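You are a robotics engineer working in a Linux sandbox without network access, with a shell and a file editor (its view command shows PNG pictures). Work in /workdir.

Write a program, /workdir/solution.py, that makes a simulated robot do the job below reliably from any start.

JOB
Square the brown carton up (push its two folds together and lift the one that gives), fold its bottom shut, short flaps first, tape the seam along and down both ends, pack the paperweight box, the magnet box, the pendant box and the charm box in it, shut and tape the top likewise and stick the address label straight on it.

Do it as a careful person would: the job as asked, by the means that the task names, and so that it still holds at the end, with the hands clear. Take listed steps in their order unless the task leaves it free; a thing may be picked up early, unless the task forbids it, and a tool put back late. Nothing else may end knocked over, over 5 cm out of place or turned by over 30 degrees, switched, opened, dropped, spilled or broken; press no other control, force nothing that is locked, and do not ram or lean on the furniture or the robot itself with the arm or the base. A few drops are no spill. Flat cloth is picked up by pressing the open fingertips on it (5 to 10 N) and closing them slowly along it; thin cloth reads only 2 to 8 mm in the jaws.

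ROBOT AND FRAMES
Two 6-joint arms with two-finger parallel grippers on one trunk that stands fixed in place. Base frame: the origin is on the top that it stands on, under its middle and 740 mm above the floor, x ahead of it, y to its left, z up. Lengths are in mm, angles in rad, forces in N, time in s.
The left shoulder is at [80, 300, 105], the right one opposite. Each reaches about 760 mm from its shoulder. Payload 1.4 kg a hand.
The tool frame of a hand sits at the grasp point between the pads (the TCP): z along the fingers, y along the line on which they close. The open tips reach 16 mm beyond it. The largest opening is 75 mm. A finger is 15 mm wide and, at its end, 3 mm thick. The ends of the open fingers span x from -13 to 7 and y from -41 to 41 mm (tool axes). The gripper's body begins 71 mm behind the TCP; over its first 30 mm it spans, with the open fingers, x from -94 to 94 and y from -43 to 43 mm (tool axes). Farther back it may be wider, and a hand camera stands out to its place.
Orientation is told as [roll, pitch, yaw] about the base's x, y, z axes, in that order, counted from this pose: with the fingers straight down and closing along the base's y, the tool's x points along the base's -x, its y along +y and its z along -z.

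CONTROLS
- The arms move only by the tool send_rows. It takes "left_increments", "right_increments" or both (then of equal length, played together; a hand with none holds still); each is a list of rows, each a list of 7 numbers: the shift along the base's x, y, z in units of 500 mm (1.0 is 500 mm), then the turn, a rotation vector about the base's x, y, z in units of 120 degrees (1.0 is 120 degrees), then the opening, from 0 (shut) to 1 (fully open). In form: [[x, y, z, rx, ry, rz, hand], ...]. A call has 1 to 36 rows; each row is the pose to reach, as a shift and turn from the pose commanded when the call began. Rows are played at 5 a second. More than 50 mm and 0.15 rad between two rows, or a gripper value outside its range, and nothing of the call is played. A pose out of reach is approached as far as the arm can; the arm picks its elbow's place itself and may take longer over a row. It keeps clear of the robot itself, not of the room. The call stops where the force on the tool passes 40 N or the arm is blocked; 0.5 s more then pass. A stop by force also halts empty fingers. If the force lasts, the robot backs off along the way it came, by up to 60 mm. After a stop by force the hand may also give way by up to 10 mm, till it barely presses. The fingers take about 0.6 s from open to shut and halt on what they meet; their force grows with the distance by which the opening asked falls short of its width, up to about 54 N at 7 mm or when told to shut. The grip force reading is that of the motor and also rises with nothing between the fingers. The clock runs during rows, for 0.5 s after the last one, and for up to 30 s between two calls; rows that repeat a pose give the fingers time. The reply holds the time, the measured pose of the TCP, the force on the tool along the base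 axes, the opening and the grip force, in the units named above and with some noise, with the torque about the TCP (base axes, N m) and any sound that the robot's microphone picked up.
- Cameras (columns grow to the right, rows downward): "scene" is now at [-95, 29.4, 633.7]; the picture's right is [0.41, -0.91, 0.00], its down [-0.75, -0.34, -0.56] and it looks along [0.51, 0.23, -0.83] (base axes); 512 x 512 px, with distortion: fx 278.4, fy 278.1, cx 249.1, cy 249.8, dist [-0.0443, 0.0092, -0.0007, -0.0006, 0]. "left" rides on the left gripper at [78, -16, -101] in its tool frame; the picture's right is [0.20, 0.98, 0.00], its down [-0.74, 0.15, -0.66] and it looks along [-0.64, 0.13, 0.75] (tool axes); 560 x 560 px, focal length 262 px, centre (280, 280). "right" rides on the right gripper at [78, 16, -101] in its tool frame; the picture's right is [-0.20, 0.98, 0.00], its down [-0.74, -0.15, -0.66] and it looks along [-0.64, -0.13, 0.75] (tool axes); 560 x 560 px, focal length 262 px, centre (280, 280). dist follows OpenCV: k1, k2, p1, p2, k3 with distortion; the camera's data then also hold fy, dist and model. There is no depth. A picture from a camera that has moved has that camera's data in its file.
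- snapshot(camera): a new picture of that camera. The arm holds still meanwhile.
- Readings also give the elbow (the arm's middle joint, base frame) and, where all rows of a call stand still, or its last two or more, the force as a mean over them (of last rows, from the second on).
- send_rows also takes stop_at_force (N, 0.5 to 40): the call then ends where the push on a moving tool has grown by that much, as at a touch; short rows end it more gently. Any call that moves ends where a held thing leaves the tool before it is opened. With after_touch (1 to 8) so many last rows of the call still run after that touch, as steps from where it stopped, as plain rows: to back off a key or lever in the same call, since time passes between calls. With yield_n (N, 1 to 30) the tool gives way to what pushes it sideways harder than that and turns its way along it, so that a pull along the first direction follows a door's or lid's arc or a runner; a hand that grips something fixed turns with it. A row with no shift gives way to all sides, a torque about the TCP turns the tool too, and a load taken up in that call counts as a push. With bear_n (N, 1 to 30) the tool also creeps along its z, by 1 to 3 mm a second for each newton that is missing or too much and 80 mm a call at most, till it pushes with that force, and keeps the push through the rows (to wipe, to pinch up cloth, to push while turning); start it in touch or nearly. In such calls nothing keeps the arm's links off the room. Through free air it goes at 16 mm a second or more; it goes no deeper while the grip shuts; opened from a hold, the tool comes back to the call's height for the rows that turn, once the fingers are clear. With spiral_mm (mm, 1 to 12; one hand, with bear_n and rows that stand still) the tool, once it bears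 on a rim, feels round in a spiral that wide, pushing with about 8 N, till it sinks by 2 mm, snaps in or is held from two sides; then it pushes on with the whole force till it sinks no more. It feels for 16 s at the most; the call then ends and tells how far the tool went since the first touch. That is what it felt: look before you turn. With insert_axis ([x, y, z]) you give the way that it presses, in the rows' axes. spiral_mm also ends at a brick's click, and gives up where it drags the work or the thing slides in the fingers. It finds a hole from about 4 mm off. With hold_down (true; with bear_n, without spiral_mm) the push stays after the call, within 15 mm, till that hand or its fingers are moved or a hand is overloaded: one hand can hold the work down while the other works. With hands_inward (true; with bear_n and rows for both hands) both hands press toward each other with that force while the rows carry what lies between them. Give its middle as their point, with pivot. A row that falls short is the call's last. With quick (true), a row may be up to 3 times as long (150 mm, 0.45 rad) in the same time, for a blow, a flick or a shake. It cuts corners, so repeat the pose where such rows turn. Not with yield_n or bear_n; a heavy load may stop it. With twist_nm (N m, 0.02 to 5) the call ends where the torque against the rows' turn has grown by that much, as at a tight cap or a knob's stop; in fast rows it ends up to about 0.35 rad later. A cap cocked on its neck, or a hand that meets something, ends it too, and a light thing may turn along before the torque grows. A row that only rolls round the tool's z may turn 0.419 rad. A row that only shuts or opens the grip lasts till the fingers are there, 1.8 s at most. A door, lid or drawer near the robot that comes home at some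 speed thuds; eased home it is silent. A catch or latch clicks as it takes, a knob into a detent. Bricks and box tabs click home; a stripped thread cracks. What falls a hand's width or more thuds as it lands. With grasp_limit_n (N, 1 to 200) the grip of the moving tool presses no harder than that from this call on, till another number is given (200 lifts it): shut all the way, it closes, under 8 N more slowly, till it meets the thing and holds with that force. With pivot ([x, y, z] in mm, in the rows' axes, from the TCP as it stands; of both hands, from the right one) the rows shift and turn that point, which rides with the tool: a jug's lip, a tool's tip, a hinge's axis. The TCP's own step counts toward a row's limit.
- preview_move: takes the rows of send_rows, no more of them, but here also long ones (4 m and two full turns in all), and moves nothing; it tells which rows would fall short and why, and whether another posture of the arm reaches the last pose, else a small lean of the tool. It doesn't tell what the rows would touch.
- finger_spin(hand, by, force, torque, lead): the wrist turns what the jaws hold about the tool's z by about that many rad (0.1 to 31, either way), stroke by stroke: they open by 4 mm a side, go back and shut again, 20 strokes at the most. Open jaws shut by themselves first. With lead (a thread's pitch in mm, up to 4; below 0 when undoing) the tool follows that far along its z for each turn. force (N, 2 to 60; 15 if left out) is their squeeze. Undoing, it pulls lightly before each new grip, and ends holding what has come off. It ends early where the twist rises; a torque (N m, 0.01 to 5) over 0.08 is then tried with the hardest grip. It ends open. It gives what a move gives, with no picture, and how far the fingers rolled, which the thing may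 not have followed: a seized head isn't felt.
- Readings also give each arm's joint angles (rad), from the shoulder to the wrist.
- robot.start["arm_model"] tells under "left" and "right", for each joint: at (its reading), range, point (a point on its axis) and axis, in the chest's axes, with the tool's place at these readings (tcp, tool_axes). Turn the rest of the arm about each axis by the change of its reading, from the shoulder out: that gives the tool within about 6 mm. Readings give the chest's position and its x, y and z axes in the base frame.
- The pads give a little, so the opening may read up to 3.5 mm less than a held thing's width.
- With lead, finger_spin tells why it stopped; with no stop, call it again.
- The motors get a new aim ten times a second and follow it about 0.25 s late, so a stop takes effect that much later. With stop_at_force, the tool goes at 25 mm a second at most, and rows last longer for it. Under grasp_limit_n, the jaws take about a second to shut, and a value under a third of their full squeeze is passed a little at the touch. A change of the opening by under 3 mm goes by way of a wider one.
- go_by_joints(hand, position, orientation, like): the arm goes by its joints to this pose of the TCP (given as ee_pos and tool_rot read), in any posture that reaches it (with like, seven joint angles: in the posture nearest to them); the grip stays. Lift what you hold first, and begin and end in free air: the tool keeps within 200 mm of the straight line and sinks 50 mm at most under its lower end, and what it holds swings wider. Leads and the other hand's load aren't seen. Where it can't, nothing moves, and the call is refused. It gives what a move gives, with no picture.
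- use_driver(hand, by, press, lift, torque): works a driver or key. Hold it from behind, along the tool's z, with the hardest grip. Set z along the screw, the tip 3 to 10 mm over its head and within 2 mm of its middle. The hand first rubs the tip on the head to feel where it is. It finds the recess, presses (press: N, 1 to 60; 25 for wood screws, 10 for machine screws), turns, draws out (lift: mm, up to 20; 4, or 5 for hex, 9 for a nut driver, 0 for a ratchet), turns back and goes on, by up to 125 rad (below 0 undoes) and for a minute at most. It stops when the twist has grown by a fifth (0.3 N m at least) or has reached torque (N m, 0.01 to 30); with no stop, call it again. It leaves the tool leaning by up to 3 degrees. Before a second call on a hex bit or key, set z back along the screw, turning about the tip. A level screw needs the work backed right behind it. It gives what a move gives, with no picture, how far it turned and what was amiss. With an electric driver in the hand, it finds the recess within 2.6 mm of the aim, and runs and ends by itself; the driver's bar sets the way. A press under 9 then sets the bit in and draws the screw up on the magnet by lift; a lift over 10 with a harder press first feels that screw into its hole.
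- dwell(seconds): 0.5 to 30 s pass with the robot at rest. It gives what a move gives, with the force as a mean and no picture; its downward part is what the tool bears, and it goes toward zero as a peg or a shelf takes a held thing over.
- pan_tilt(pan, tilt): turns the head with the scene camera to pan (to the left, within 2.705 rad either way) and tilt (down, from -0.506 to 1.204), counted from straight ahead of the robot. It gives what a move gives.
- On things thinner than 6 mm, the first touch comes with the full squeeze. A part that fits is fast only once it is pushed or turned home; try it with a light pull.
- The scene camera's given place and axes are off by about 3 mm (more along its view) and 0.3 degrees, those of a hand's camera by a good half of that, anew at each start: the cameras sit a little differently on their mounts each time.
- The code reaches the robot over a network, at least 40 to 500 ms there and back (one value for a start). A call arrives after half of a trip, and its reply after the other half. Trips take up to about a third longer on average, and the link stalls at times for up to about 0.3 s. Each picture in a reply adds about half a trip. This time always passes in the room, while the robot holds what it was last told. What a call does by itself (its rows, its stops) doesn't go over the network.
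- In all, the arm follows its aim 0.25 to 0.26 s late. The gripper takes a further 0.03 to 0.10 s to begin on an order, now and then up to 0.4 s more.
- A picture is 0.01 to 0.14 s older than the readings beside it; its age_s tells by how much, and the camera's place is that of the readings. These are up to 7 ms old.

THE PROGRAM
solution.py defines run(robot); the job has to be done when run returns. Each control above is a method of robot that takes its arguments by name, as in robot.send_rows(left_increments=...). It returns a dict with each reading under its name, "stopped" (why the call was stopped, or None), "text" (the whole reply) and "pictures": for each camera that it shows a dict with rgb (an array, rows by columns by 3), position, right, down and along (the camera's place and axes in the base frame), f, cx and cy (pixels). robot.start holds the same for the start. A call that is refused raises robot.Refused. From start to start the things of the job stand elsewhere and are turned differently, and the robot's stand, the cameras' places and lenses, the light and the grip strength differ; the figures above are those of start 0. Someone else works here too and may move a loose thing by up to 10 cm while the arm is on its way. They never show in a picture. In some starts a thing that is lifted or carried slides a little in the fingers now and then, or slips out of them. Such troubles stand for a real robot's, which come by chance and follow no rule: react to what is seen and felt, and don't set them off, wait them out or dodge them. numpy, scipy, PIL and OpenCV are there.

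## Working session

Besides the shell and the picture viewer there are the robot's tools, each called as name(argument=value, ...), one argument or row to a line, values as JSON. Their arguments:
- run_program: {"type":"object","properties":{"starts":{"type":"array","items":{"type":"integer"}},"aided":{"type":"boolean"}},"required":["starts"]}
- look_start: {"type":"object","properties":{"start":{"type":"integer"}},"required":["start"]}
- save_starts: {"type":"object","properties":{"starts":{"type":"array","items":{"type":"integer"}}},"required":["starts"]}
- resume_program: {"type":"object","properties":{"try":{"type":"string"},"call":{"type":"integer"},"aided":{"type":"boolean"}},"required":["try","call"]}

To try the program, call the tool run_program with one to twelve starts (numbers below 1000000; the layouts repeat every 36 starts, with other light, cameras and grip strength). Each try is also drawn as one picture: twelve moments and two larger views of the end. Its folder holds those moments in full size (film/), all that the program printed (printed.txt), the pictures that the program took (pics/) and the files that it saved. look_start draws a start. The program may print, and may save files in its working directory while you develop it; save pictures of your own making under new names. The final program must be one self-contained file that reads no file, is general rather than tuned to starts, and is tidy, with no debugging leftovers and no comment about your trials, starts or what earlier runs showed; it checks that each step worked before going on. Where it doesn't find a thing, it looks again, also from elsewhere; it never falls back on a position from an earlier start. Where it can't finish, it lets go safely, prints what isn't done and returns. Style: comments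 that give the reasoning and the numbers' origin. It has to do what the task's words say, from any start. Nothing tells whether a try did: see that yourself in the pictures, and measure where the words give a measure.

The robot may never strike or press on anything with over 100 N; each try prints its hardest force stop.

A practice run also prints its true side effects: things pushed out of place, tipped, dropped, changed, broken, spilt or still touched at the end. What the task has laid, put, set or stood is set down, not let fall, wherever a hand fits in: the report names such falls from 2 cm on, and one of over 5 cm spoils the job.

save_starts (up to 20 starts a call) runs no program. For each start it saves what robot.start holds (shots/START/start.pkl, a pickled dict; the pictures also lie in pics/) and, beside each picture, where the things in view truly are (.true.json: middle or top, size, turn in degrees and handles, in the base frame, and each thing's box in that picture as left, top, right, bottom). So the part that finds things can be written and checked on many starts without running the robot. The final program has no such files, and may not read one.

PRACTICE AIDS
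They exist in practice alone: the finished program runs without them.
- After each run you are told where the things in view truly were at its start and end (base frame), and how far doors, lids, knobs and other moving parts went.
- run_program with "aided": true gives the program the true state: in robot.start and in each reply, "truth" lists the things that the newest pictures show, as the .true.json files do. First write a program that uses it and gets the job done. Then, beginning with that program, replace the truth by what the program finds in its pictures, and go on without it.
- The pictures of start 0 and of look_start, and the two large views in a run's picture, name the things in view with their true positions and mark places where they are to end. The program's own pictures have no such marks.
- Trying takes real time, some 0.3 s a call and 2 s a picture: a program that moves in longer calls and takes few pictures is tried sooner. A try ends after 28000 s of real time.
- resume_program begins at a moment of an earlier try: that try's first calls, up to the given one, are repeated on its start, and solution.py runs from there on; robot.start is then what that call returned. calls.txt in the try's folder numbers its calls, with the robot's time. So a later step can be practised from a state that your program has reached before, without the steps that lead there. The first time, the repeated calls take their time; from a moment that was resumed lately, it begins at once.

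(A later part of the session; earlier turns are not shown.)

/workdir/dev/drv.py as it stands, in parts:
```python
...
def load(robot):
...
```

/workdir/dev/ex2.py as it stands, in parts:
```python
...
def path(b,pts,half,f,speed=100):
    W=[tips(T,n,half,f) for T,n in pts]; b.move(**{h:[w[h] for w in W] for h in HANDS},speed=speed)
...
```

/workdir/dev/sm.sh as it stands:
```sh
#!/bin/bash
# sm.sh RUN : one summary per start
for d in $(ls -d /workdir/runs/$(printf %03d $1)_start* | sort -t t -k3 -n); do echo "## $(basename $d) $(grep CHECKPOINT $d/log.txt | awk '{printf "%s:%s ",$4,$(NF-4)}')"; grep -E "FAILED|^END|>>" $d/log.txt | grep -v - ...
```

```bash
cd /workdir && W=230 dev/sm.sh 105 | grep -v "^END"
```

```text
## 105_start618 1:75 2:99 3:115 4:135 5:149 6:163 7:184 8:249 9:266 10:393 11:407 12:433 13:499 14:543 
  >> 313 stopped in row 4 (right hand): the held thing left the tool; the commanded pose is now the measured one
FAILED pack:282 pack_one:264 move:304 play:345 check:27 Trouble: a move ended early (stopped in row 4 (right hand): the held thing left the tool; the commanded pose is now the measured one)
  >> 593 stopped in row 1 (left hand): the held thing left the tool; the commanded pose is now the measured one
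FAILED tidy_up:439 put_gun:65 travel:471 move:304 play:345 check:27 Trouble: a move ended early (stopped in row 1 (left hand): the held thing left the tool; the commanded pose is now the measured one)
## 105_start657 1:75 2:101 3:117 4:137 5:151 6:165 7:185 8:250 9:267 10:368 11:382 12:407 13:473 14:517 
## 105_start695 1:76 2:102 3:118 4:138 5:152 6:166 
  >> 174 right hand out of reach, approached as far as the arm can: row 1 (row 1: the arm can't take that pose from this posture; short by 0.0 mm and 0.07 rad)
FAILED shut:427 swing:336 grip:363 move:304 play:345 check:27 Trouble: a move ended early (right hand out of reach, approached as far as the arm can: row 1 (row 1: the arm can't take that pose from this posture; short by 0.0 mm an
FAILED shut:428 fold_long_flaps:417 fold:399 Trouble: a long flap jams on a short one
FAILED shut:428 fold_long_flaps:417 fold:399 Trouble: a long flap jams on a short one
FAILED shut:428 fold_long_flaps:417 fold:399 Trouble: a long flap jams on a short one
FAILED shut:428 fold_long_flaps:417 fold:399 Trouble: a long flap jams on a short one
## 105_start732 1:76 2:102 3:118 4:138 5:152 6:166 7:186 8:251 9:268 10:370 11:384 12:409 13:475 14:519 
## 105_start769 1:69 2:96 3:114 4:134 5:149 6:163 7:184 8:250 9:266 10:370 11:384 12:409 13:475 14:517 
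## 105_start806 1:77 2:101 3:117 4:137 5:151 6:165 7:184 8:316 9:333 10:435 11:449 12:474 13:540 14:584 
FAILED tape:226 roll_tape:124 hold_shut:109 check:27 Trouble: the flaps are not held down
  >> 240 stopped in row 1 (left hand): the held thing left the tool; the commanded pose is now the measured one
FAILED tape:226 roll_tape:124 hold_shut:106 travel:471 move:304 play:345 check:27 Trouble: a move ended early (stopped in row 1 (left hand): the held thing left the tool; the commanded pose is now the measured one)
## 105_start843 1:75 2:99 3:115 4:135 5:149 6:163 7:183 8:249 9:266 10:367 11:381 12:406 13:496 14:540 
  >> 419 heard: thud
  >> 420 stopped in row 2 (left hand): the held thing left the tool; the commanded pose is now the measured one
FAILED tape:226 roll_tape:124 hold_shut:106 travel:471 move:304 play:345 check:27 Trouble: a move ended early (stopped in row 2 (left hand): the held thing left the tool; the commanded pose is now the measured one)
## 105_start881 1:77 2:101 3:117 4:137 5:151 6:165 7:186 8:252 9:269 10:369 11:383 12:409 13:475 14:519 
## 105_start918 1:79 2:103 3:119 4:139 5:154 6:168 7:199 8:264 9:281 
  >> 177 right hand out of reach, approached as far as the arm can: row 1 (row 1: the arm can't take that pose from this posture; short by 0.0 mm and 0.052 rad)
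FAILED shut:427 swing:336 grip:363 move:304 play:345 check:27 Trouble: a move ended early (right hand out of reach, approached as far as the arm can: row 1 (row 1: the arm can't take that pose from this posture; short by 0.0 mm an
  >> 371 heard: thud | stopped in row 4 (right hand): the held thing left the tool; the commanded pose is now the measured one
FAILED pack:282 pack_one:265 travel:471 move:304 play:345 check:27 Trouble: a move ended early (stopped in row 4 (right hand): the held thing left the tool; the commanded pose is now the measured one)
## 105_start956 1:74 2:100 3:116 4:136 5:150 6:164 7:184 8:249 9:266 10:368 11:382 12:408 13:474 14:518 
## 105_start993 1:76 2:100 3:116 4:136 5:150 6:164 7:184 8:249 9:266 10:365 11:379 12:405 13:472 14:516 
## 105_start1030 1:64 2:88 3:105 4:125 5:140 6:154 7:174 8:237 9:255 10:358 11:372 12:397 13:459 14:501 
```

```bash
cd /workdir && cat dev/lg.sh; W=170 dev/lg.sh 105 918 358 376; grep -n "REVIEW" -A9 runs/105_start918/log.txt | sed -n 11,24p | cut -c1-150; grep "While\|Not done" runs/105_start918/log.txt | cut -c1-150; echo; W=170 dev/lg.sh 105 618 306 318
```

```text
#!/bin/bash
# lg.sh RUN START [FROMSTEP] [TOSTEP] : log section
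f=$(ls -d /workdir/runs/$(printf %03d $1)_start$2)/log.txt
awk -v a=${3:-0} -v b=${4:-99} '/^==== STEP/{s=$3} s>=a&&s<=b' $f | cut -c1-${W:-200}
--
330:REVIEW upright
331-   label [252. 687.] [9.] | [251.0, 690.0, 75.0] 100.0 tilt 0
332-   board [ 316. -300.] [22.] | [314.0, -297.0, 4.0] -68.0 tilt 0
333-   carton [282.  -2.] [72.  4. -0. -1.  2.] | [282.  -0.  52.] a=72 ez=[  0.   0. 100.] th=88 bb=90 fb=90 lb=90 rb=90
334-   gun [165. 506.] [-176.] | [164.0, 512.0, 29.0] -178.0 tilt 0
335-   charm box [ 382. -327.] 30.0 | [398.0, -330.0, -720.0] -74.0 tilt 180
336-While packing the goods: the charm box is not to be seen.
337-422 621s  L [328 422 229] off[-0 0 -0] 0d F[-0 -0 -1] g74
338-423 622s  R [329 -422 226] off[-0 -0 -0] 0d F[-1 0 -2] g75
339-424 623s  L [329 421 229] off[-1 1 -1] 1d F[-0 0 -1] g74
--
354:REVIEW upright
355-   label [252. 687.] [9.] | [251.0, 690.0, 75.0] 100.0 tilt 0
While folding the long bottom flaps: a move ended early (right hand out of reach, approached as far as the arm can: row 1 (row 1: the arm can't take t
While packing the goods: a move ended early (stopped in row 4 (right hand): the held thing left the tool; the commanded pose is now the measured one).
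While packing the goods: the charm box is not to be seen.
While packing the goods: the charm box is not to be seen.
While packing the goods: the charm box is not to be seen.
While packing the goods: the charm box is not to be seen.
Not done: packing the goods; folding the short top flaps; folding the long top flaps; taping the top; sticking the label on; putting the board and the
```

View /workdir/runs/105_start918/film.png

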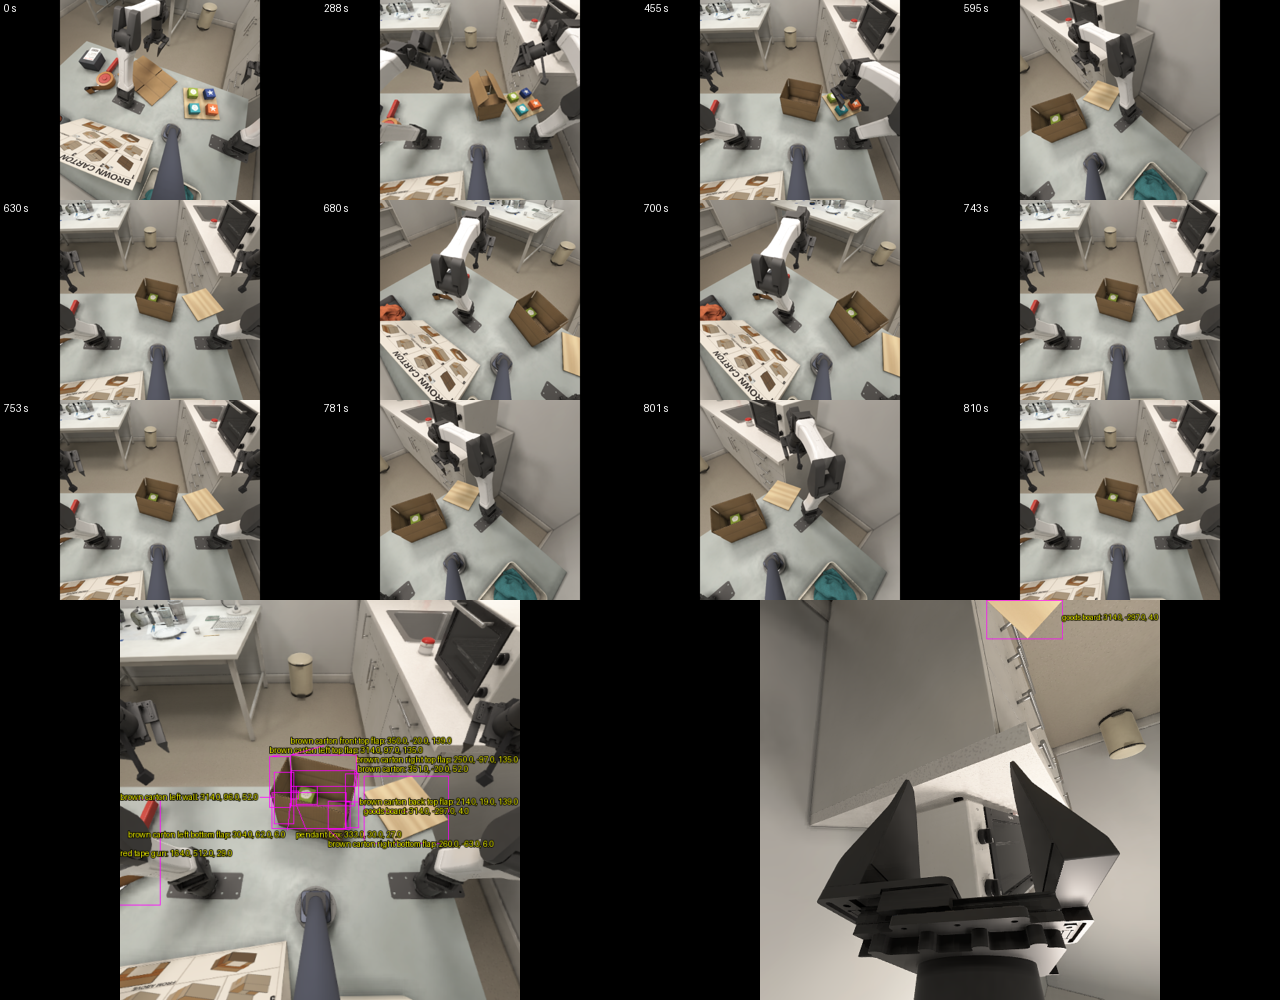

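```bash
cd /workdir && cat > dev/lc.sh <<'E'
#!/bin/bash
# lc.sh RUN START FROMCALL TOCALL : log lines by call number
f=$(ls -d /workdir/runs/$(printf %03d $1)_start$2)/log.txt
awk -v a=$3 -v b=$4 '$1 ~ /^[0-9]+$/{s=$1} $1==">>"{s=$2} s>=a&&s<=b' $f | cut -c1-${W:-170}
E
chmod +x dev/lc.sh; dev/lc.sh 105 918 360 374; echo; dev/lc.sh 105 618 304 324; echo; dev/lc.sh 105 618 586 606
```

```text
361 SEE pick_up:13 charm box [ 382. -327.] 30.0 ov 0.84 | true [380.0, -325.0, 28.0] -62.0 tilt 0
362 543s pick_up:16 R [370 -331 109] off[-4 -0 0] 1d F[-4 0 -3] g74
363 544s pick_up:17 R [376 -331  89] off[1 0 5] 1d F[2 -0 2] g74
364 545s pick_up:17 R [374 -331  87] off[1 1 3] 0d F[1 -0 1] g74
366 CONFIRM charm box [ 382. -326.] 29.0 ov 0.84 was [ 382. -327.] 30.0
367 547s pick_up:19 R [376 -331  39] off[2 1 5] 1d F[-0 -0 1] g74
368 548s pick_up:22 R [375 -331  33] off[2 1 5] 1d F[0 -0 1] g74
369 550s pick_up:23 R [374 -331  32] off[1 0 4] 1d F[-2 -0 2] g53
370 552s pack_one:264 R [374 -331 118] off[-0 -0 -6] 1d F[-1 0 -3] g53
  >> 371 heard: thud | stopped in row 4 (right hand): the held thing left the tool; the commanded pose is now the measured one
   STOP right from [ -1.  18.  80.  82.   0. -31.] to [ -4.  17.  88.  52.  -8. -18.] 4 rows; now [ -4.  18.  88.  53.  -7. -19.] read [ -4.  17.   0.  87.  54.  85. -19.
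     clear {'table': 63.0, 'behind': 173.0, 'fixed': 202.0, 'self': 166.0, 'column': 252.0, 'counter': 25.0, 'oven': 154.0, 'label': 892.0, 'board': 61.0, 'carton': 195.0
FAILED pack:282 pack_one:265 travel:471 move:304 play:345 check:27 Trouble: a move ended early (stopped in row 4 (right hand): the held thing left the tool; the commanded
While packing the goods: a move ended early (stopped in row 4 (right hand): the held thing left the tool; the commanded pose is now the measured one).
374 557s  L [332 419 229] off[0 -0 -0] 0d F[-0 -1 -0] g50

304 SEE pick_up:13 magnet box [ 345. -362.] -30.0 ov 0.94 | true [346.0, -359.0, 28.0] -30.0 tilt 0
305 462s pick_up:16 R [340 -370 114] off[-1 -2 5] 1d F[-0 -1 1] g75
306 462s pick_up:17 R [341 -370  88] off[0 -2 4] 1d F[-1 -0 2] g75
307 463s pick_up:17 R [341 -370  88] off[0 -3 4] 1d F[-0 -0 0] g75
309 CONFIRM magnet box [ 346. -360.] -30.0 ov 0.95 was [ 345. -362.] -30.0
310 465s pick_up:19 R [342 -369  38] off[1 -2 4] 1d F[0 -0 1] g75
311 466s pick_up:22 R [341 -369  34] off[1 -2 4] 1d F[-0 -1 0] g75
312 469s pick_up:23 R [341 -368  33] off[1 -2 3] 0d F[1 -1 2] g53
  >> 313 stopped in row 4 (right hand): the held thing left the tool; the commanded pose is now the measured one
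   STOP right from [ -6.  11. 111.  58.   0. -66.] to [ -6.   9.  92.  79.   0. -67.] 4 rows; now [ -6.   9.  92.  79.   0. -67.] read [ -7.   8.   0.  93.  80.  88. -63.
     clear {'table': 91.0, 'behind': 167.0, 'fixed': 193.0, 'self': 168.0, 'column': 184.0, 'counter': 61.0, 'oven': 180.0, 'label': 910.0, 'pendant box': 85.0, 'charm bo
FAILED pack:282 pack_one:264 move:304 play:345 check:27 Trouble: a move ended early (stopped in row 4 (right hand): the held thing left the tool; the commanded pose is no
While packing the goods: a move ended early (stopped in row 4 (right hand): the held thing left the tool; the commanded pose is now the measured one).
316 474s  L [332 417 229] off[0 0 0] 0d F[-0 1 -0] g50
317 475s  R [340 -368 119] off[0 0 0] 0d F[0 0 0] g0
318 476s  L [331 419 230] off[1 -1 -0] 0d F[0 0 -0] g50
319 478s  R [329 -419 224] off[-1 1 -6] 1d F[-0 2 -1] g0
REVIEW upright
   label [250. 697.] [-19.] | [247.0, 696.0, 75.0] 72.0 tilt 0
   pendant box [ 298. -227.] -26.0 | [297.0, -226.0, 28.0] -27.0 tilt 0
   charm box [ 390. -270.] -22.0 | [388.0, -268.0, 28.0] -19.0 tilt 0
   board [ 322. -293.] [-25.] | [321.0, -292.0, 4.0] -25.0 tilt 0
   carton [280.  -9.] [75. -5. -1. -1.  2.] | [280.  -8.  52.] a=75 ez=[  0.   0. 100.] th=87 bb=90 fb=90 lb=90 rb=90
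   gun [166. 526.] [-171.] | [164.0, 529.0, 29.0] -173.0 tilt 0
   magnet box [ 343. -374.] -35.0 | [344.0, -372.0, 28.0] -36.0 tilt 0
==== STEP 9 packing the goods

586 CONFIRM gun [153. 530.] [-172.] ov 0.96 was [154. 531.] [-172.]
587 885s pick_up:19 L [192 555 16] off[0 2 4] 1d F[0 1 2] g60
588 886s pick_up:22 L [191 554 12] off[0 2 4] 1d F[0 -1 1] g60
589 888s pick_up:23 L [191 554 12] off[1 2 4] 1d F[-1 -0 4] g22
590 890s take_gun:49 L [186 552 123] off[-5 -3 1] 1d F[-1 -2 -2] g0
  >> 593 stopped in row 1 (left hand): the held thing left the tool; the commanded pose is now the measured one
   STOP left from [57.  7. 93. 80. -2. 49.] to [ 98. -32. 109.  80.  49.  93.] 8 rows; now [57.  7. 94. 80. -1. 49.] read [-57.   7.   0.  94.  79.  91. -50.] F [-2.  -2.
     clear {'table': 108.0, 'behind': 155.0, 'fixed': 203.0, 'self': 96.0, 'column': 173.0, 'counter': 765.0, 'oven': 930.0, 'label': 81.0, 'board': 265.0, 'carton': 73.0
FAILED tidy_up:439 put_gun:65 travel:471 move:304 play:345 check:27 Trouble: a move ended early (stopped in row 1 (left hand): the held thing left the tool; the commanded
While putting the board and the gun back: a move ended early (stopped in row 1 (left hand): the held thing left the tool; the commanded pose is now the measured one).
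596 894s  L [171 547 129] off[-7 -2 3] 2d F[0 0 -2] g0
597 895s  R [328 -420 228] off[0 0 0] 0d F[0 -0 -0] g75
598 897s  L [329 423 230] off[-1 3 -0] 0d F[0 1 3] g0
599 898s  R [329 -421 228] off[-1 -1 -2] 1d F[2 0 2] g75
REVIEW upright
   board [263. -33.] [-24.] | [263.0, -33.0, 4.0] -24.0 tilt 0
   carton [294. 240.] [10. 78. 76. 90.  3.] | [287. 123.  52.] a=-16 ez=[21. 55. 81.] th=87 bb=90 bt=90 fb=90 ft=90 lb=90 lt=90 rb=90 rt=91
   gun [160. 528.] [-171.] | [159.0, 532.0, 29.0] -172.0 tilt 0
==== STEP 14 putting the board and the gun back
606 SEE shove_carton:413 carton [294. 240.] [10. 78. 74. 90.  3.] ov 0.97 | true [293. 239.  52.] a=10 ez=[ -0.  -0. 100.] th=87 bt=90 ft=90 rt=91
```

```bash
cd /workdir && dev/lc.sh 105 843 412 433; echo; dev/lc.sh 105 806 190 252 | grep -v "  clear {" | cut -c1-150
```

```text
412 780s pick_up:17 L [213 538 67] off[3 -0 5] 1d F[-1 -1 1] g60
413 781s pick_up:17 L [211 538 66] off[3 -0 4] 0d F[0 1 0] g60
415 CONFIRM gun [168. 522.] [177.] ov 0.94 was [169. 523.] [176.]
416 784s pick_up:19 L [210 538 17] off[2 -0 5] 1d F[0 -0 2] g60
417 786s pick_up:22 L [210 538 11] off[2 -0 4] 1d F[1 0 1] g60
418 788s pick_up:23 L [210 538 11] off[2 0 4] 1d F[1 -1 2] g22
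  >> 419 heard: thud
419 790s take_gun:49 L [208 537 123] off[-2 -1 1] 1d F[1 1 -1] g22
  >> 420 stopped in row 2 (left hand): the held thing left the tool; the commanded pose is now the measured one
   STOP right from [  4.   9.  88.  82. -52. -10.] to [ 38.  -4.  82.  58. -11. -15.] 9 rows; now [  5.  10.  88.  82. -51. -10.] read [  5.   8.   0.  88.  82.  40. -13.
     clear {'table': 173.0, 'behind': 174.0, 'fixed': 202.0, 'self': 78.0, 'column': 187.0, 'counter': 159.0, 'oven': 234.0, 'label': 776.0, 'board': 160.0, 'carton': 71.
FAILED tape:226 roll_tape:124 hold_shut:106 travel:471 move:304 play:345 check:27 Trouble: a move ended early (stopped in row 2 (left hand): the held thing left the tool;
While taping the top: a move ended early (stopped in row 2 (left hand): the held thing left the tool; the commanded pose is now the measured one).
423 795s  L [193 536 130] off[-7 -1 4] 2d F[1 -0 -2] g0
424 796s  R [322 -144 196] off[0 -0 -0] 0d F[0 0 0] g0
425 799s  L [326 422 227] off[-4 2 -3] 1d F[-1 1 -1] g0
426 802s  R [329 -416 230] off[-1 4 -0] 1d F[0 -1 3] g0
REVIEW upright
   label [258. 685.] [10.] | [256.0, 685.0, 75.0] 99.0 tilt 0
   board [ 324. -301.] [14.] | [325.0, -300.0, 4.0] -167.0 tilt 0
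   carton [295. -19.] [10. 45. 44. 87.  2.] | [288. -10.  52.] a=17 ez=[ 6. -9. 99.] th=87 bb=90 bt=47 fb=90 ft=47 lb=90 lt=88 rb=90 rt=92
   gun [192. 561.] [163.] | [196.0, 562.0, 29.0] 162.0 tilt 0
==== STEP 12 taping the top
433 814s pick_up:12 L [203 574 112] off[1 -2 0] 0d F[-2 -5 -3] g60

190 311s pick_up:17 L [235 553 66] off[0 1 4] 1d F[-1 1 2] g60
191 312s pick_up:17 L [235 551 65] off[0 1 3] 1d F[-0 1 2] g60
193 CONFIRM gun [194. 533.] [-180.] ov 0.94 was [195. 534.] [-180.]
194 314s pick_up:19 L [235 552 16] off[1 2 4] 1d F[0 1 1] g60
195 316s pick_up:22 L [235 552 13] off[1 1 5] 1d F[0 0 1] g60
196 318s pick_up:23 L [234 552 12] off[0 1 4] 1d F[-0 -0 3] g22
197 320s take_gun:49 L [236 553 116] off[1 1 -6] 0d F[-2 -1 -7] g22
198 321s hold_shut:106 R [359 -97 364] off[-1 -2 -3] 1d F[-3 0 -4] g0
199 324s hold_shut:106 R [366 -13 246] off[0 -1 2] 0d F[-2 -3 -3] g75
200 325s hold_shut:107 R [367 -12 229] off[1 0 -3] 1d F[4 4 4] g75
201 326s hold_shut:107 R [366 -12 229] off[1 1 -3] 1d F[3 2 3] g75
202 330s hold_shut:108 R [356 -16 163] off[-9 -3 -11] 4d F[-2 0 12] g52
FAILED tape:226 roll_tape:124 hold_shut:109 check:27 Trouble: the flaps are not held down
While taping the bottom: the flaps are not held down.
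203 331s  L [236 554 117] off[0 1 -0] 0d F[1 1 -4] g22
204 333s  R [359 -6 177] off[1 4 10] 2d F[-1 -1 3] g52
205 334s  R [355 -23 205] off[4 6 -3] 1d F[-2 0 -2] g52
206 336s  R [344 -45 245] off[0 1 -4] 0d F[-2 -2 -5] g52
207 337s  R [338 -61 285] off[2 2 -5] 3d F[3 4 4] g52
210 339s put_gun:65 L [237 554 115] off[2 2 3] 1d F[2 2 -3] g22
211 341s put_gun:66 L [237 555 38] off[2 3 6] 1d F[0 1 -1] g22
212 342s put_gun:66 L [234 551 34] off[1 2 2] 1d F[0 1 -4] g22
213 343s put_gun:67 L [235 552 16] off[2 4 6] 1d F[0 0 -4] g22
214 344s put_gun:69 L [236 552 13] off[4 3 1] 1d F[-1 -1 0] g22
215 346s put_gun:70 L [236 553 13] off[4 4 1] 2d F[1 1 -0] g60
216 348s put_gun:72 L [235 551 106] off[0 -1 -6] 1d F[-1 -0 -1] g60
218 SEE put_gun:73 gun [194. 535.] [-180.] ov 0.94 | true [193.0, 536.0, 29.0] -180.0 tilt 0
219 351s  L [327 422 230] off[-3 2 -0] 0d F[1 2 2] g60
220 354s  R [330 -417 229] off[-0 3 -1] 1d F[1 0 -0] g52
REVIEW upturned
   label [261. 675.] [-1.] | [258.0, 675.0, 75.0] 90.0 tilt 0
   paperweight box [ 368. -251.] 3.0 | [365.0, -249.0, 28.0] -174.0 tilt 0
   magnet box [ 266. -255.] -4.0 | [265.0, -253.0, 28.0] 178.0 tilt 0
   pendant box [ 370. -350.] 1.0 | [370.0, -349.0, 28.0] -179.0 tilt 0
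   charm box [ 272. -356.] 10.0 | [270.0, -353.0, 28.0] -171.0 tilt 0
   board [ 319. -303.] [3.] | [318.0, -301.0, 4.0] -177.0 tilt 0
   carton [305. -35.] [17. 46. 49. 75. -3.] | [303. -33. 122.] a=-164 ez=[   0.    1. -100.] th=87 bb=50 fb=51 lb=92 rb=90
   gun [193. 533.] [-179.] | [193.0, 536.0, 29.0] -180.0 tilt 0
==== STEP 7 taping the bottom
227 366s pick_up:12 L [202 552 116] off[4 2 4] 1d F[2 0 2] g60
230 SEE pick_up:13 gun [195. 535.] [-180.] ov 0.92 | true [193.0, 536.0, 29.0] -180.0 tilt 0
231 370s pick_up:16 L [231 551 87] off[-3 -2 0] 0d F[-0 -0 -0] g60
232 371s pick_up:17 L [234 555 67] off[-0 2 5] 1d F[0 0 1] g60
233 372s pick_up:17 L [234 554 65] off[-1 2 3] 1d F[1 1 1] g60
235 CONFIRM gun [195. 534.] [-180.] ov 0.95 was [195. 535.] [-180.]
236 374s pick_up:19 L [235 554 17] off[-0 2 5] 1d F[-1 1 2] g60
237 375s pick_up:22 L [235 553 11] off[0 1 4] 1d F[-0 0 1] g60
238 378s pick_up:23 L [235 553 11] off[0 1 4] 1d F[-1 0 2] g22
239 379s take_gun:49 L [229 552 124] off[-6 -1 2] 2d F[2 1 -1] g0
  >> 240 stopped in row 1 (left hand): the held thing left the tool; the commanded pose is now the measured one
   STOP right from [-25. -16.  95.  67.  -1.  -2.] to [44. 12. 64. 68. -2. -3.] 11 rows; now [-25. -16.  94.  68.  -2.  -3.] read [-25. -17.   0.  94.
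FAILED tape:226 roll_tape:124 hold_shut:106 travel:471 move:304 play:345 check:27 Trouble: a move ended early (stopped in row 1 (left hand): the held 
While taping the bottom: a move ended early (stopped in row 1 (left hand): the held thing left the tool; the commanded pose is now the measured one).
243 384s  L [216 550 131] off[-7 -1 3] 2d F[-0 1 -1] g0
244 385s  R [330 -417 229] off[0 0 -0] 0d F[-0 -0 -0] g75
245 387s  L [328 423 230] off[-2 3 -0] 1d F[3 1 4] g0
246 388s  R [331 -418 230] off[1 2 -0] 1d F[1 -0 3] g75
REVIEW upturned
   label [261. 675.] [-1.] | [258.0, 675.0, 75.0] 90.0 tilt 0
   paperweight box [ 368. -251.] 4.0 | [365.0, -249.0, 28.0] -174.0 tilt 0
   magnet box [ 266. -255.] -4.0 | [265.0, -253.0, 28.0] 178.0 tilt 0
   pendant box [ 370. -350.] 2.0 | [370.0, -349.0, 28.0] -179.0 tilt 0
   charm box [ 272. -356.] 9.0 | [270.0, -353.0, 28.0] -171.0 tilt 0
   board [ 319. -303.] [3.] | [318.0, -301.0, 4.0] -177.0 tilt 0
   carton [305. -35.] [17. 46. 49. 75. -3.] | [303. -33. 122.] a=-164 ez=[   0.    1. -100.] th=87 bb=50 fb=51 lb=92 rb=90
   gun [198. 546.] [-180.] | [198.0, 549.0, 29.0] 180.0 tilt 0
==== STEP 7 taping the bottom
```

```bash
cd /workdir && W=200 dev/lc.sh 105 695 148 186 | cut -c1-200; W=250 dev/lc.sh 105 918 173 177
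```

```text
148 199s tumble:269 L [272 106 144] off[-1 -0 -4] 1d F[-2 -1 -1] g50 R [287 -165 145] off[-2 0 -4] 1d F[-2 2 -1] g0
149 203s stand_on_top_flaps:292 L [331 418 224] off[1 -2 -6] 1d F[1 -1 -1] g50
150 205s stand_on_top_flaps:292 R [333 -417 227] off[3 3 -3] 1d F[-0 2 -3] g0
151 SEE stand_on_top_flaps:293 carton [305. -30.] [88. -0.  0. -0. -2.] ov 0.98 | true [308. -32. 119.] a=-92 ez=[  -4.    0. -100.] th=88 
CHECKPOINT before step 5 folding the short bottom flaps call 152 t 206.4 cpu 24
==== STEP 5 folding the short bottom flaps
153 210s fold_short_flaps:367 L [311 104 224] off[1 3 1] 1d F[-0 1 1] g0
154 214s fold_short_flaps:367 R [302 -164 225] off[2 -3 2] 4d F[1 -2 2] g0
155 CONFIRM carton [305. -30.] [88. -0.  0. -0. -2.] ov 0.98 was [305. -30.] [88. -0.  0. -0. -2.]
156 217s fold_short_flaps:369 L [303 17 184] off[-4 -0 9] 2d F[-1 1 6] g0 R [303 -76 183] off[-0 1 8] 2d F[0 -1 5] g0
157 219s fold_short_flaps:372 R [303 -106 179] off[0 -0 4] 1d F[-0 -2 8] g0
158 221s fold_short_flaps:374 L [307 68 126] off[-2 10 10] 0d F[-2 3 3] g0
159 224s fold_short_flaps:376 L [307 17 171] off[1 -1 -4] 1d F[1 -1 1] g0
160 225s fold_short_flaps:372 L [304 57 159] off[-4 12 -16] 4d F[0 0 2] g0
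161 230s fold_short_flaps:374 R [296 -136 120] off[-6 -18  4] 3d F[-1 -3 -0] g0
162 232s fold_short_flaps:376 R [304 -76 173] off[0 1 -2] 1d F[1 2 2] g0
163 234s fold_short_flaps:377 L [309 75 227] off[0 -0 -7] 1d F[-2 -2 -4] g0 R [301 -136 231] off[-0 0 -2] 1d F[1 1 1] g0
164 236s fold_short_flaps:378 L [311 126 282] off[2 0 -2] 10d F[0 -1 1] g0 R [299 -186 283] off[-2 0 -1] 24d F[1 0 3] g0
165 SEE fold_short_flaps:381 carton [304.  50.] [89.  4.  0. 85. -2.] ov 0.98 | true [307.  50. 119.] a=-90 ez=[  -3.    0. -100.] th=87 lb=36 rb=85
CHECKPOINT before step 6 folding the long bottom flaps call 166 t 237.0 cpu 25
==== STEP 6 folding the long bottom flaps
167 241s swing:328 L [332 418 230] off[2 -2 -0] 1d F[2 -0 3] g0
168 243s swing:328 R [375  1 266] off[0 -2 4] 1d F[-5 -4 -5] g60
169 244s swing:329 R [376 46 221] off[1 -3 5] 1d F[-2 -2 -2] g60
170 246s swing:330 R [375 47 221] off[0 -3 5] 1d F[-0 -0 -0] g2
171 249s swing:333 R [324 -94 230] off[10 5 14] 3d F[3 0 3] g3
172 250s swing:334 R [324 -94 229] off[10 5 13] 3d F[1 -0 4] g3
173 251s swing:334 R [314 -98 230] off[11 6 14] 4d F[2 2 4] g3
  >> 174 right hand out of reach, approached as far as the arm can: row 1 (row 1: the arm can't take that pose from this posture; short by 0.0 mm and 0.07 rad)
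   STOP right from [ 53. -20. 105.  57.  26.  29.] to [ 53. -20. 105.  57.  26.  29.] 4 rows; now [ 53. -20. 103.  54.  27.  29.] read [ 53. -20.   0. 102.  50. 117.  27.] F [ 0.  -0.1 -1.1] T [0.02, 
     clear {'table': 167.0, 'behind': 159.0, 'fixed': 178.0, 'self': 157.0, 'column': 87.0, 'counter': 279.0, 'oven': 411.0, 'gun': 579.0, 'label': 730.0, 'paperweight box': 200.0, 'magnet box': 203.0
FAILED shut:427 swing:336 grip:363 move:304 play:345 check:27 Trouble: a move ended early (right hand out of reach, approached as far as the arm can: row 1 (row 1: the arm can't take that pose from th
While folding the long bottom flaps: a move ended early (right hand out of reach, approached as far as the arm can: row 1 (row 1: the arm can't take that pose from this posture; short by 0.0 mm and 0.
177 255s  L [332 417 229] off[0 -0 -0] 0d F[-0 0 1] g0
178 256s  R [315 -99 231] off[0 0 0] 0d F[0 -0 -0] g40
179 257s  R [290 -105 260] off[1 1 -6] 1d F[2 0 -2] g40
180 258s  R [264 -114 299] off[-1 -1 -2] 0d F[1 -2 -2] g40
181 259s  L [332 418 229] off[2 -2 -1] 1d F[1 -0 2] g0
182 262s  R [329 -422 233] off[-1 -2 3] 0d F[0 1 -1] g40
REVIEW upturned
   gun [126. 517.] [-176.] | [130.0, 521.0, 29.0] -178.0 tilt 0
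   label [236. 705.] [-7.] | [237.0, 704.0, 75.0] 82.0 tilt 0
   paperweight box [ 315. -350.] -11.0 | [313.0, -350.0, 28.0] 82.0 tilt 0
   magnet box [ 332. -250.] -16.0 | [332.0, -252.0, 28.0] 74.0 tilt 0
   pendant box [ 216. -331.] -14.0 | [215.0, -330.0, 28.0] 77.0 tilt 0
   charm box [ 236. -232.] -9.0 | [234.0, -232.0, 28.0] 85.0 tilt 0
   board [ 275. -291.] [-11.] | [273.0, -291.0, 4.0] 79.0 tilt 0
   carton [309. -25.] [14. -1. -2. 58. -3.] | [294.  -7. 121.] a=-141 ez=[-11.  12. -99.] th=87 lb=36 rb=70
==== STEP 6 folding the long bottom flaps
173 249s swing:330 R [231 -24 219] off[-0 -0 3] 0d F[1 -1 0] g2
174 252s swing:333 R [276 31 217] off[-1 -9 1] 2d F[1 -0 2] g3
175 252s swing:334 R [276 31 217] off[-1 -9 1] 2d F[1 -2 -2] g3
176 253s swing:334 R [276 38 216] off[-1 -10  0] 2d F[1 -6 -4] g3
  >> 177 right hand out of reach, approached as far as the arm can: row 1 (row 1: the arm can't take that pose from this posture; short by 0.0 mm and 0.052 rad)
   STOP right from [69. 11. 75. 63. 35. 45.] to [69. 11. 75. 63. 35. 45.] 4 rows; now [69. 10. 76. 64. 35. 42.] read [ 69.   9.   0.  76.  65. 127.  42.] F [0.  0.4 0.2] T [-0.02, -0.01, -0.01]
     clear {'table': 173.0, 'behind': 173.0, 'fixed': 108.0, 'self': 195.0, 'column': 212.0, 'counter': 353.0, 'oven': 498.0, 'gun': 425.0, 'label': 573.0, 'paperweight box': 146.0, 'magnet box': 189.0, 'pendant box': 233.0, 'charm box': 263.0, 'boar
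FAILED shut:427 swing:336 grip:363 move:304 play:345 check:27 Trouble: a move ended early (right hand out of reach, approached as far as the arm can: row 1 (row 1: the arm can't take that pose from this posture; short by 0.0 mm and 0.052 rad))
While folding the long bottom flaps: a move ended early (right hand out of reach, approached as far as the arm can: row 1 (row 1: the arm can't take that pose from this posture; short by 0.0 mm and 0.052 rad)).
```

```bash
cd /workdir && cat dev/v.py | head -30; ls runs/105_start695/pics | grep -E "^(15|16)" | grep png; for s in 618 657 732 806 843 881 918 956 993; do grep -h "fold_short_flaps" runs/105_start$s/log.txt | sed -n '4,10p' | awk '{$1="";$2="";$3="";print}' | sed 's/F\[[^]]*\]//g; s/g0//g; s/[0-9]d//g' | tr '\n' '|' | cut -c1-260; echo; done
```

```text
"""v.py RUN START call[,call..] [crop] : pictures of those calls with the fitted/true outlines"""
import sys; sys.path.insert(0,'/workdir/dev')
from drv import *
def get(run,start,calls):
    d=f'/workdir/runs/{int(run):03d}_start{start}'; L=looks(d,lambda m:m['n'] in calls); return L
def crop(p,parts,im,z,pad=25):
    u=p.pixels(np.vstack(parts))*z; a=np.maximum(u.min(0)-pad*z,0).astype(int); b=(u.max(0)+pad*z).astype(int); s=max(b-a); return im[a[1]:a[1]+s,a[0]:a[0]+s].copy()
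if __name__=='__main__':
    run,start,calls=sys.argv[1:4]; L=get(run,start,[int(c) for c in calls.split(',')])
    ims=[p.rgb if p.camera!='scene' or len(sys.argv)>4 else p.rgb[90:400,95:405].copy() for p in L]
    sheet(ims,cols=3,size=500,names=[f'{p.n} {p.camera}' for p in L])
156_scene.png
162_scene.png
   R [303 -95 178] off[3 2 3]   |   L [309 67 117] off[-0 1 1]   |   L [308 25 173] off[1 -0 -2]   |   L [305 58 166] off[-4 5 -9]   |   R [302 -107 120] off[3 2 4]   |   R [301 -71 173] off[-1 -2 -2]   |   L [311 84 230] off[0 0 -4]    R [298 -128 228] off[0 

   R [304 -106 179] off[2 -0 4]   |   L [306 58 118] off[-1 1 1]   |   L [305 16 172] off[-0 -0 -3]   |   L [301 51 166] off[-5 6 -9]   |   R [303 -114 120] off[2 4 4]   |   R [303 -78 173] off[1 -0 -2]   |   L [309 74 227] off[1 -1 -6]    R [300 -137 232] off

   R [302 -106 180] off[2 -0 5]   |   L [308 57 118] off[-0 -1 2]   |   L [307 17 172] off[0 -0 -3]   |   L [303 51 165] off[-5 6 -10]   |   R [300 -116 120] off[1 3 4]   |   R [301 -80 174] off[0 -1 -1]   |   L [311 74 226] off[1 -1 -8]    R [298 -136 231] of

   R [303 -107 179] off[2 -0 4]   |   L [309 58 118] off[-0 1 1]   |   L [307 16 173] off[0 -1 -2]   |   L [304 53 166] off[-4 8 -9]   |   R [301 -116 118] off[1 3 2]   |   R [302 -78 173] off[-0 0 -2]   |   L [310 75 226] off[0 0 -7]    R [299 -137 231] off[-

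   R [306 -107 179] off[2 -0 4]   |   L [311 57 118] off[-1 1 1]   |   L [311 14 172] off[1 -1 -3]   |   L [308 49 164] off[-4 6 -11]   |   R [306 -115 121] off[2 5 4]   |   R [307 -79 172] off[1 0 -3]   |   L [314 73 227] off[1 -1 -7]    R [302 -138 231] off[

   R [300 -125 180] off[2 3 5]   |   L [309 36 119] off[-1 1 2]   |   L [308 -5 172] off[1 0 -3]   |   L [305 30 164] off[-4 7 -11]   |   R [300 -135 122] off[3 6 5]   |   R [301 -99 173] off[1 0 -2]   |   L [310 54 228] off[-1 0 -6]    R [296 -157 229] off[-0

   R [305 -104 179] off[2 2 4]   |   L [295 59 117] off[-1 2 0]   |   L [299 17 172] off[1 0 -3]   |   L [291 50 164] off[-5 5 -11]   |   R [306 -114 121] off[2 5 5]   |   R [302 -77 173] off[0 1 -2]   |   L [296 74 227] off[2 -1 -6]    R [304 -136 229] off[-0

   R [306 -109 179] off[3 -1 4]   |   L [309 56 117] off[-1 0 1]   |   L [309 15 172] off[0 -0 -3]   |   L [305 51 164] off[-5 7 -11]   |   R [307 -114 120] off[4 6 4]   |   R [305 -80 172] off[0 -1 -3]   |   L [313 73 228] off[2 -1 -6]    R [302 -138 231] off

   R [304 -98 178] off[4 2 3]   |   L [307 65 117] off[-1 2 0]   |   L [305 21 173] off[-1 -1 -2]   |   L [304 58 167] off[-4 8 -8]   |   R [302 -109 121] off[3 4 5]   |   R [301 -71 172] off[-0 1 -3]   |   L [312 81 227] off[3 1 -7]    R [300 -129 229] off[1 
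```

```bash
cd /workdir && python dev/v.py 105 695 151,155,165 && ls -t *.png /tmp/*.png 2>/dev/null | head -2; grep -n "def sheet" -A3 dev/*.py | head
```

```text
dev/hx.py:28:def sheet(ims,cols=4,size=400,out='/workdir/pics/m.png',names=None):
dev/hx.py-29-    ims=[cv2.resize(a,(size,int(size*a.shape[0]/a.shape[1])),interpolation=cv2.INTER_AREA if a.shape[1]>size else cv2.INTER_CUBIC) for a in ims]; h=max(a.shape[0] for a in ims); cols=min(cols,len(ims))
dev/hx.py-30-    S=np.zeros((h*((len(ims)+cols-1)//cols),size*cols,3),np.uint8)
dev/hx.py-31-    for i,a in enumerate(ims):
```

View /workdir/pics/m.png

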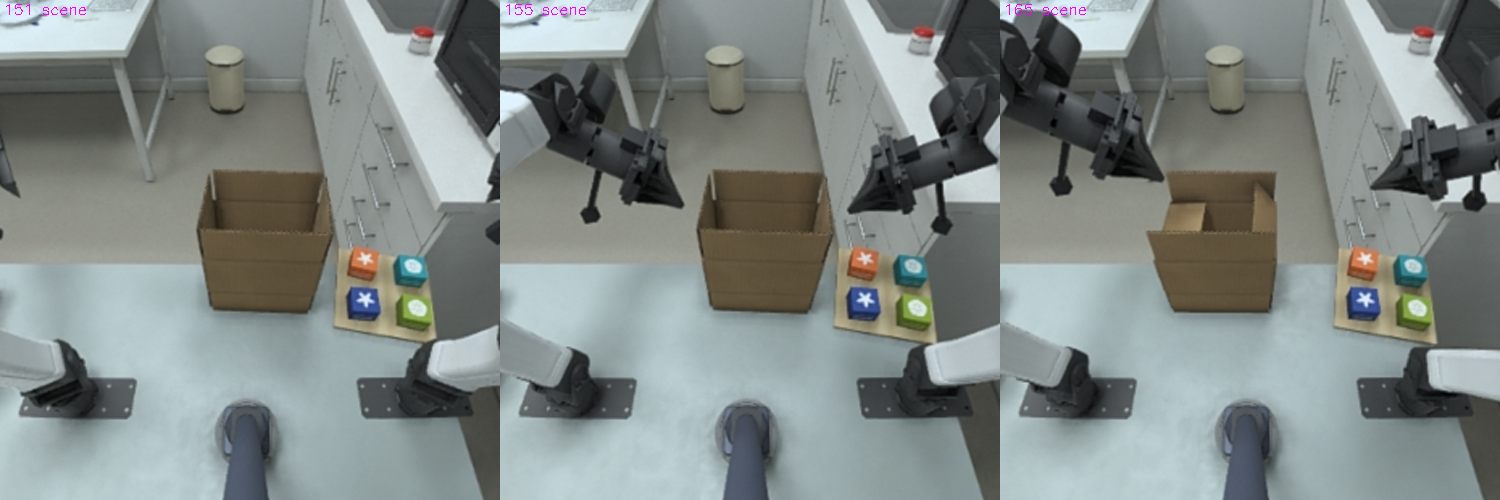

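```bash
cd /workdir && sed -n 1,40p dev/plan.py | cut -c1-220
```

```text
"""planning mock: perfect tracking, things are where they are thought to be; reports clearances per step"""
import sys; sys.path.insert(0,'/workdir/dev')
import dv; from dv import *
import json
def layout(s):
    T={}
    for f in sorted(glob.glob(f'/workdir/shots/{s}/pics/*.true.json'))+sorted(glob.glob(f'/workdir/shots/{s+36}/pics/*.true.json')):
        J=json.load(open(f)); J=J if isinstance(J,list) else J['things']
        for t in J: T.setdefault(t['name'].replace('brown carton ',''),t)
    for d in glob.glob(f'/workdir/runs/080_start{s}'):
        with open(d+'/looks.pkl','rb') as fh:
            try:
                while True: A=pickle.load(fh)['all']
            except EOFError: pass
        for k,t in A.items(): T.setdefault(k,t)
    P={}; g=lambda k,d=0: vec(*T[k]['centre'][:2],T[k]['yaw']*DEG+d)
    t=T['inside']; a=t['yaw']*DEG; P['carton']=np.r_[(vec(*t['top'][:2],0)-45.5*heading(a-np.pi/2)+70*heading(a))[:2],a]
    P['gun']=g('red tape gun'); P['label']=g('address label',-np.pi/2)
    for n in GOODS: P[n]=g(n)
    P['board']=g('goods board') if 'goods board' in T else np.mean([P[n] for n in GOODS],0)
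    y=P['gun'][1]; table=(max(395,5*int((P['gun'][0]+200)/5)),)+((-365,920) if y>300 else (-770,520) if y>50 else (-925,375))
    return P,table
class Fake:
    class Refused(Exception): pass
    def __init__(s,n):
        s.start=pickle.load(open(f'/workdir/shots/{n}/start.pkl','rb')); s.r={k:v for k,v in s.start.items() if k not in('pictures',)}; s.r['time']=0; s.n=0
        s.pose={h:(vec(*s.r[h+'_ee_pos']),Rotation.from_euler('xyz',s.r[h+'_tool_rot']).as_matrix()@POINTING_DOWN) for h in HANDS}
    def send_rows(s,**k):
        for h in HANDS:
            if h+'_increments' in k:
                r=np.array(k[h+'_increments'][-1]); p,R=s.pose[h]; p,R=s.pose[h]=p+500*r[:3],turn(r[3:6]*120*DEG)@R
                s.r[h+'_ee_pos']=list(p); s.r[h+'_tool_rot']=Rotation.from_matrix(R@POINTING_DOWN).as_euler('xyz'); s.r[h+'_gripper_width']=max(75*r[6],2); n=len(k[h+'_increments'])
        s.r['time']+=n/5+.8; s.n+=1; return dict(s.r,text='heard: rip' ,stopped=None)
def mock(n,verbose=False,upto=99):
    dv.STIFFNESS[:]=1e12; b=Bench(Fake(n)); P,b.eyes.table=layout(n); worst={}; front,right,_=b.eyes.table
    for name, gap, height in (('counter', 28, 160), ('oven', 150, 425)): b.arms.blocks[name] = plain_block((front + gap + 312, right - gap - 300), 0, 600, 600, height)
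    def chk(c,what):
        if not c and ('slide' in what or 'into place' in what or 'no room' in what): raise Trouble(what)
    dv.check=chk; dv.gun_slip=lambda b:np.zeros(4); b.see=lambda name,*c,**k:b.pose[name]; b.confirm=lambda *a,**k:None; dv.inspect_tape=lambda b:b.arms.travel(**PARK); b.look=lambda *a:None; dv.seam_is_taped=lambda b:Tr
    for k,p in P.items(): b.note(k,p)
```

```bash
cd /workdir && cat > /tmp/fr.py <<'E'
import sys; sys.path.insert(0,'/workdir/dev')
from drv import *
import re
F={}
for d in sorted(glob.glob('/workdir/runs/*_start*')):
    c=sorted(glob.glob(d+'/ck_*.pkl'))
    if not c: continue
    try: b=pickle.load(open(c[0],'rb'))[0]
    except Exception as e: continue
    t=getattr(b.eyes,'table',None) or getattr(b,'table',None)
    s=int(d.split('start')[1])
    if t is not None: F.setdefault(s%36,set()).add(tuple(int(x) for x in t))
for k in sorted(F): print(k,sorted(F[k]))
E
python /tmp/fr.py; sed -n 40,80p dev/plan.py | cut -c1-250
```

```text
0 [(395, -365, 925)]
1 [(445, -365, 915)]
2 [(440, -415, 865), (450, -410, 885)]
3 [(390, -760, 525)]
4 [(395, -365, 920), (400, -360, 925)]
5 [(400, -370, 925)]
6 [(395, -370, 920), (395, -365, 930)]
7 [(390, -365, 925)]
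8 [(395, -420, 875)]
9 [(395, -360, 920)]
10 [(445, -920, 375), (450, -930, 375)]
11 [(345, -365, 930)]
12 [(390, -370, 910)]
13 [(390, -760, 525), (395, -780, 515), (400, -780, 515)]
14 [(400, -370, 920)]
15 [(395, -370, 915)]
16 [(450, -935, 370)]
17 [(490, -370, 910)]
18 [(400, -370, 925)]
19 [(395, -470, 820), (400, -465, 825)]
20 [(400, -370, 925)]
21 [(495, -365, 920)]
22 [(450, -950, 375)]
28 [(350, -415, 870)]
32 [(440, -925, 370), (445, -915, 365)]
34 [(395, -365, 915)]
    for k,p in P.items(): b.note(k,p)
    play=b.arms.play
    def spy(rows,**kw):
        A=b.arms; fn=[f.name for f in traceback.extract_stack() if '/src/' in f.filename and 'a_core' not in f.filename]; tr=any(f.name=='travel' for f in traceback.extract_stack())
        names=['table','behind','fixed','self','column']+list(A.blocks); N=len(next(iter(rows.values())))
        for i in list(range(N-1,-1,-2)):
            for h in rows:
                o=HANDS[h=='left']; q,g=rows[h][i]; fx=np.vstack([MAST_BALLS,A.balls(o,*(rows[o][i] if o in rows else (A.sent[o],)))])
                c=dict(zip(names,A.clearances(h,q,fx,g))); c['limit']=200*min((q-LOW).min(),(HIGH-q).min()); B=A.balls(h,q,g)
                c['table']=(B[len(A.held[h])+10:-3,2]-B[len(A.held[h])+10:-3,3]).min()
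                for k,v in c.items():
                    if not tr and (k=='carton' or (k in GOODS+('board',) and fn[-1] in('drag','pick_up','pack_one')) or (k=='gun' and 'gun' in ''.join(fn)) or (k=='label' and fn[-1]=='take_label')): continue
                    key=(fn[-1]+'*'*tr,h[0],k[:5]); worst[key]=min(worst.get(key,99),v)
        play(rows,**kw)
    b.arms.play=spy; b.arms.travel(**PARK) if 0 else None
    b.arms.move(**{h:b.arms.aim[h].but(50*UP) for h in HANDS}) if 0 else None
    b.arms.play=play; b.arms.move(**PARK,by_joints=True); b.arms.play=spy; out=[]; t0=time.process_time()
    for i,(name,f) in enumerate(STEPS[1:upto],1):
        worst.clear(); err=''
        try: f(b)
        except Trouble as e: err=' !!'+[x.name for x in traceback.extract_tb(e.__traceback__) if 'a_core' not in x.filename][-1]+': '+str(e)
        bad=' '.join(f'{k[0]}.{k[1]}.{k[2]}={v:.0f}' for k,v in worst.items() if v<LIM)
        if verbose: print(i,f.__name__,round(b.arms.reply['time']),b.arms.robot.n,round(time.process_time()-t0),b.pose['carton'][:2].round(),bad,err)
        elif bad or err: out.append(f'[{i}] {bad}{err}')
        if err: break
    if not verbose: print(n,*out,flush=True)
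    return b
LIM=float(os.environ.get('LIM',8))
if __name__=='__main__':
    S=[int(x) for x in sys.argv[1:]]
    for n in S: mock(n,len(S)==1,int(os.environ.get('UPTO',99)))
```

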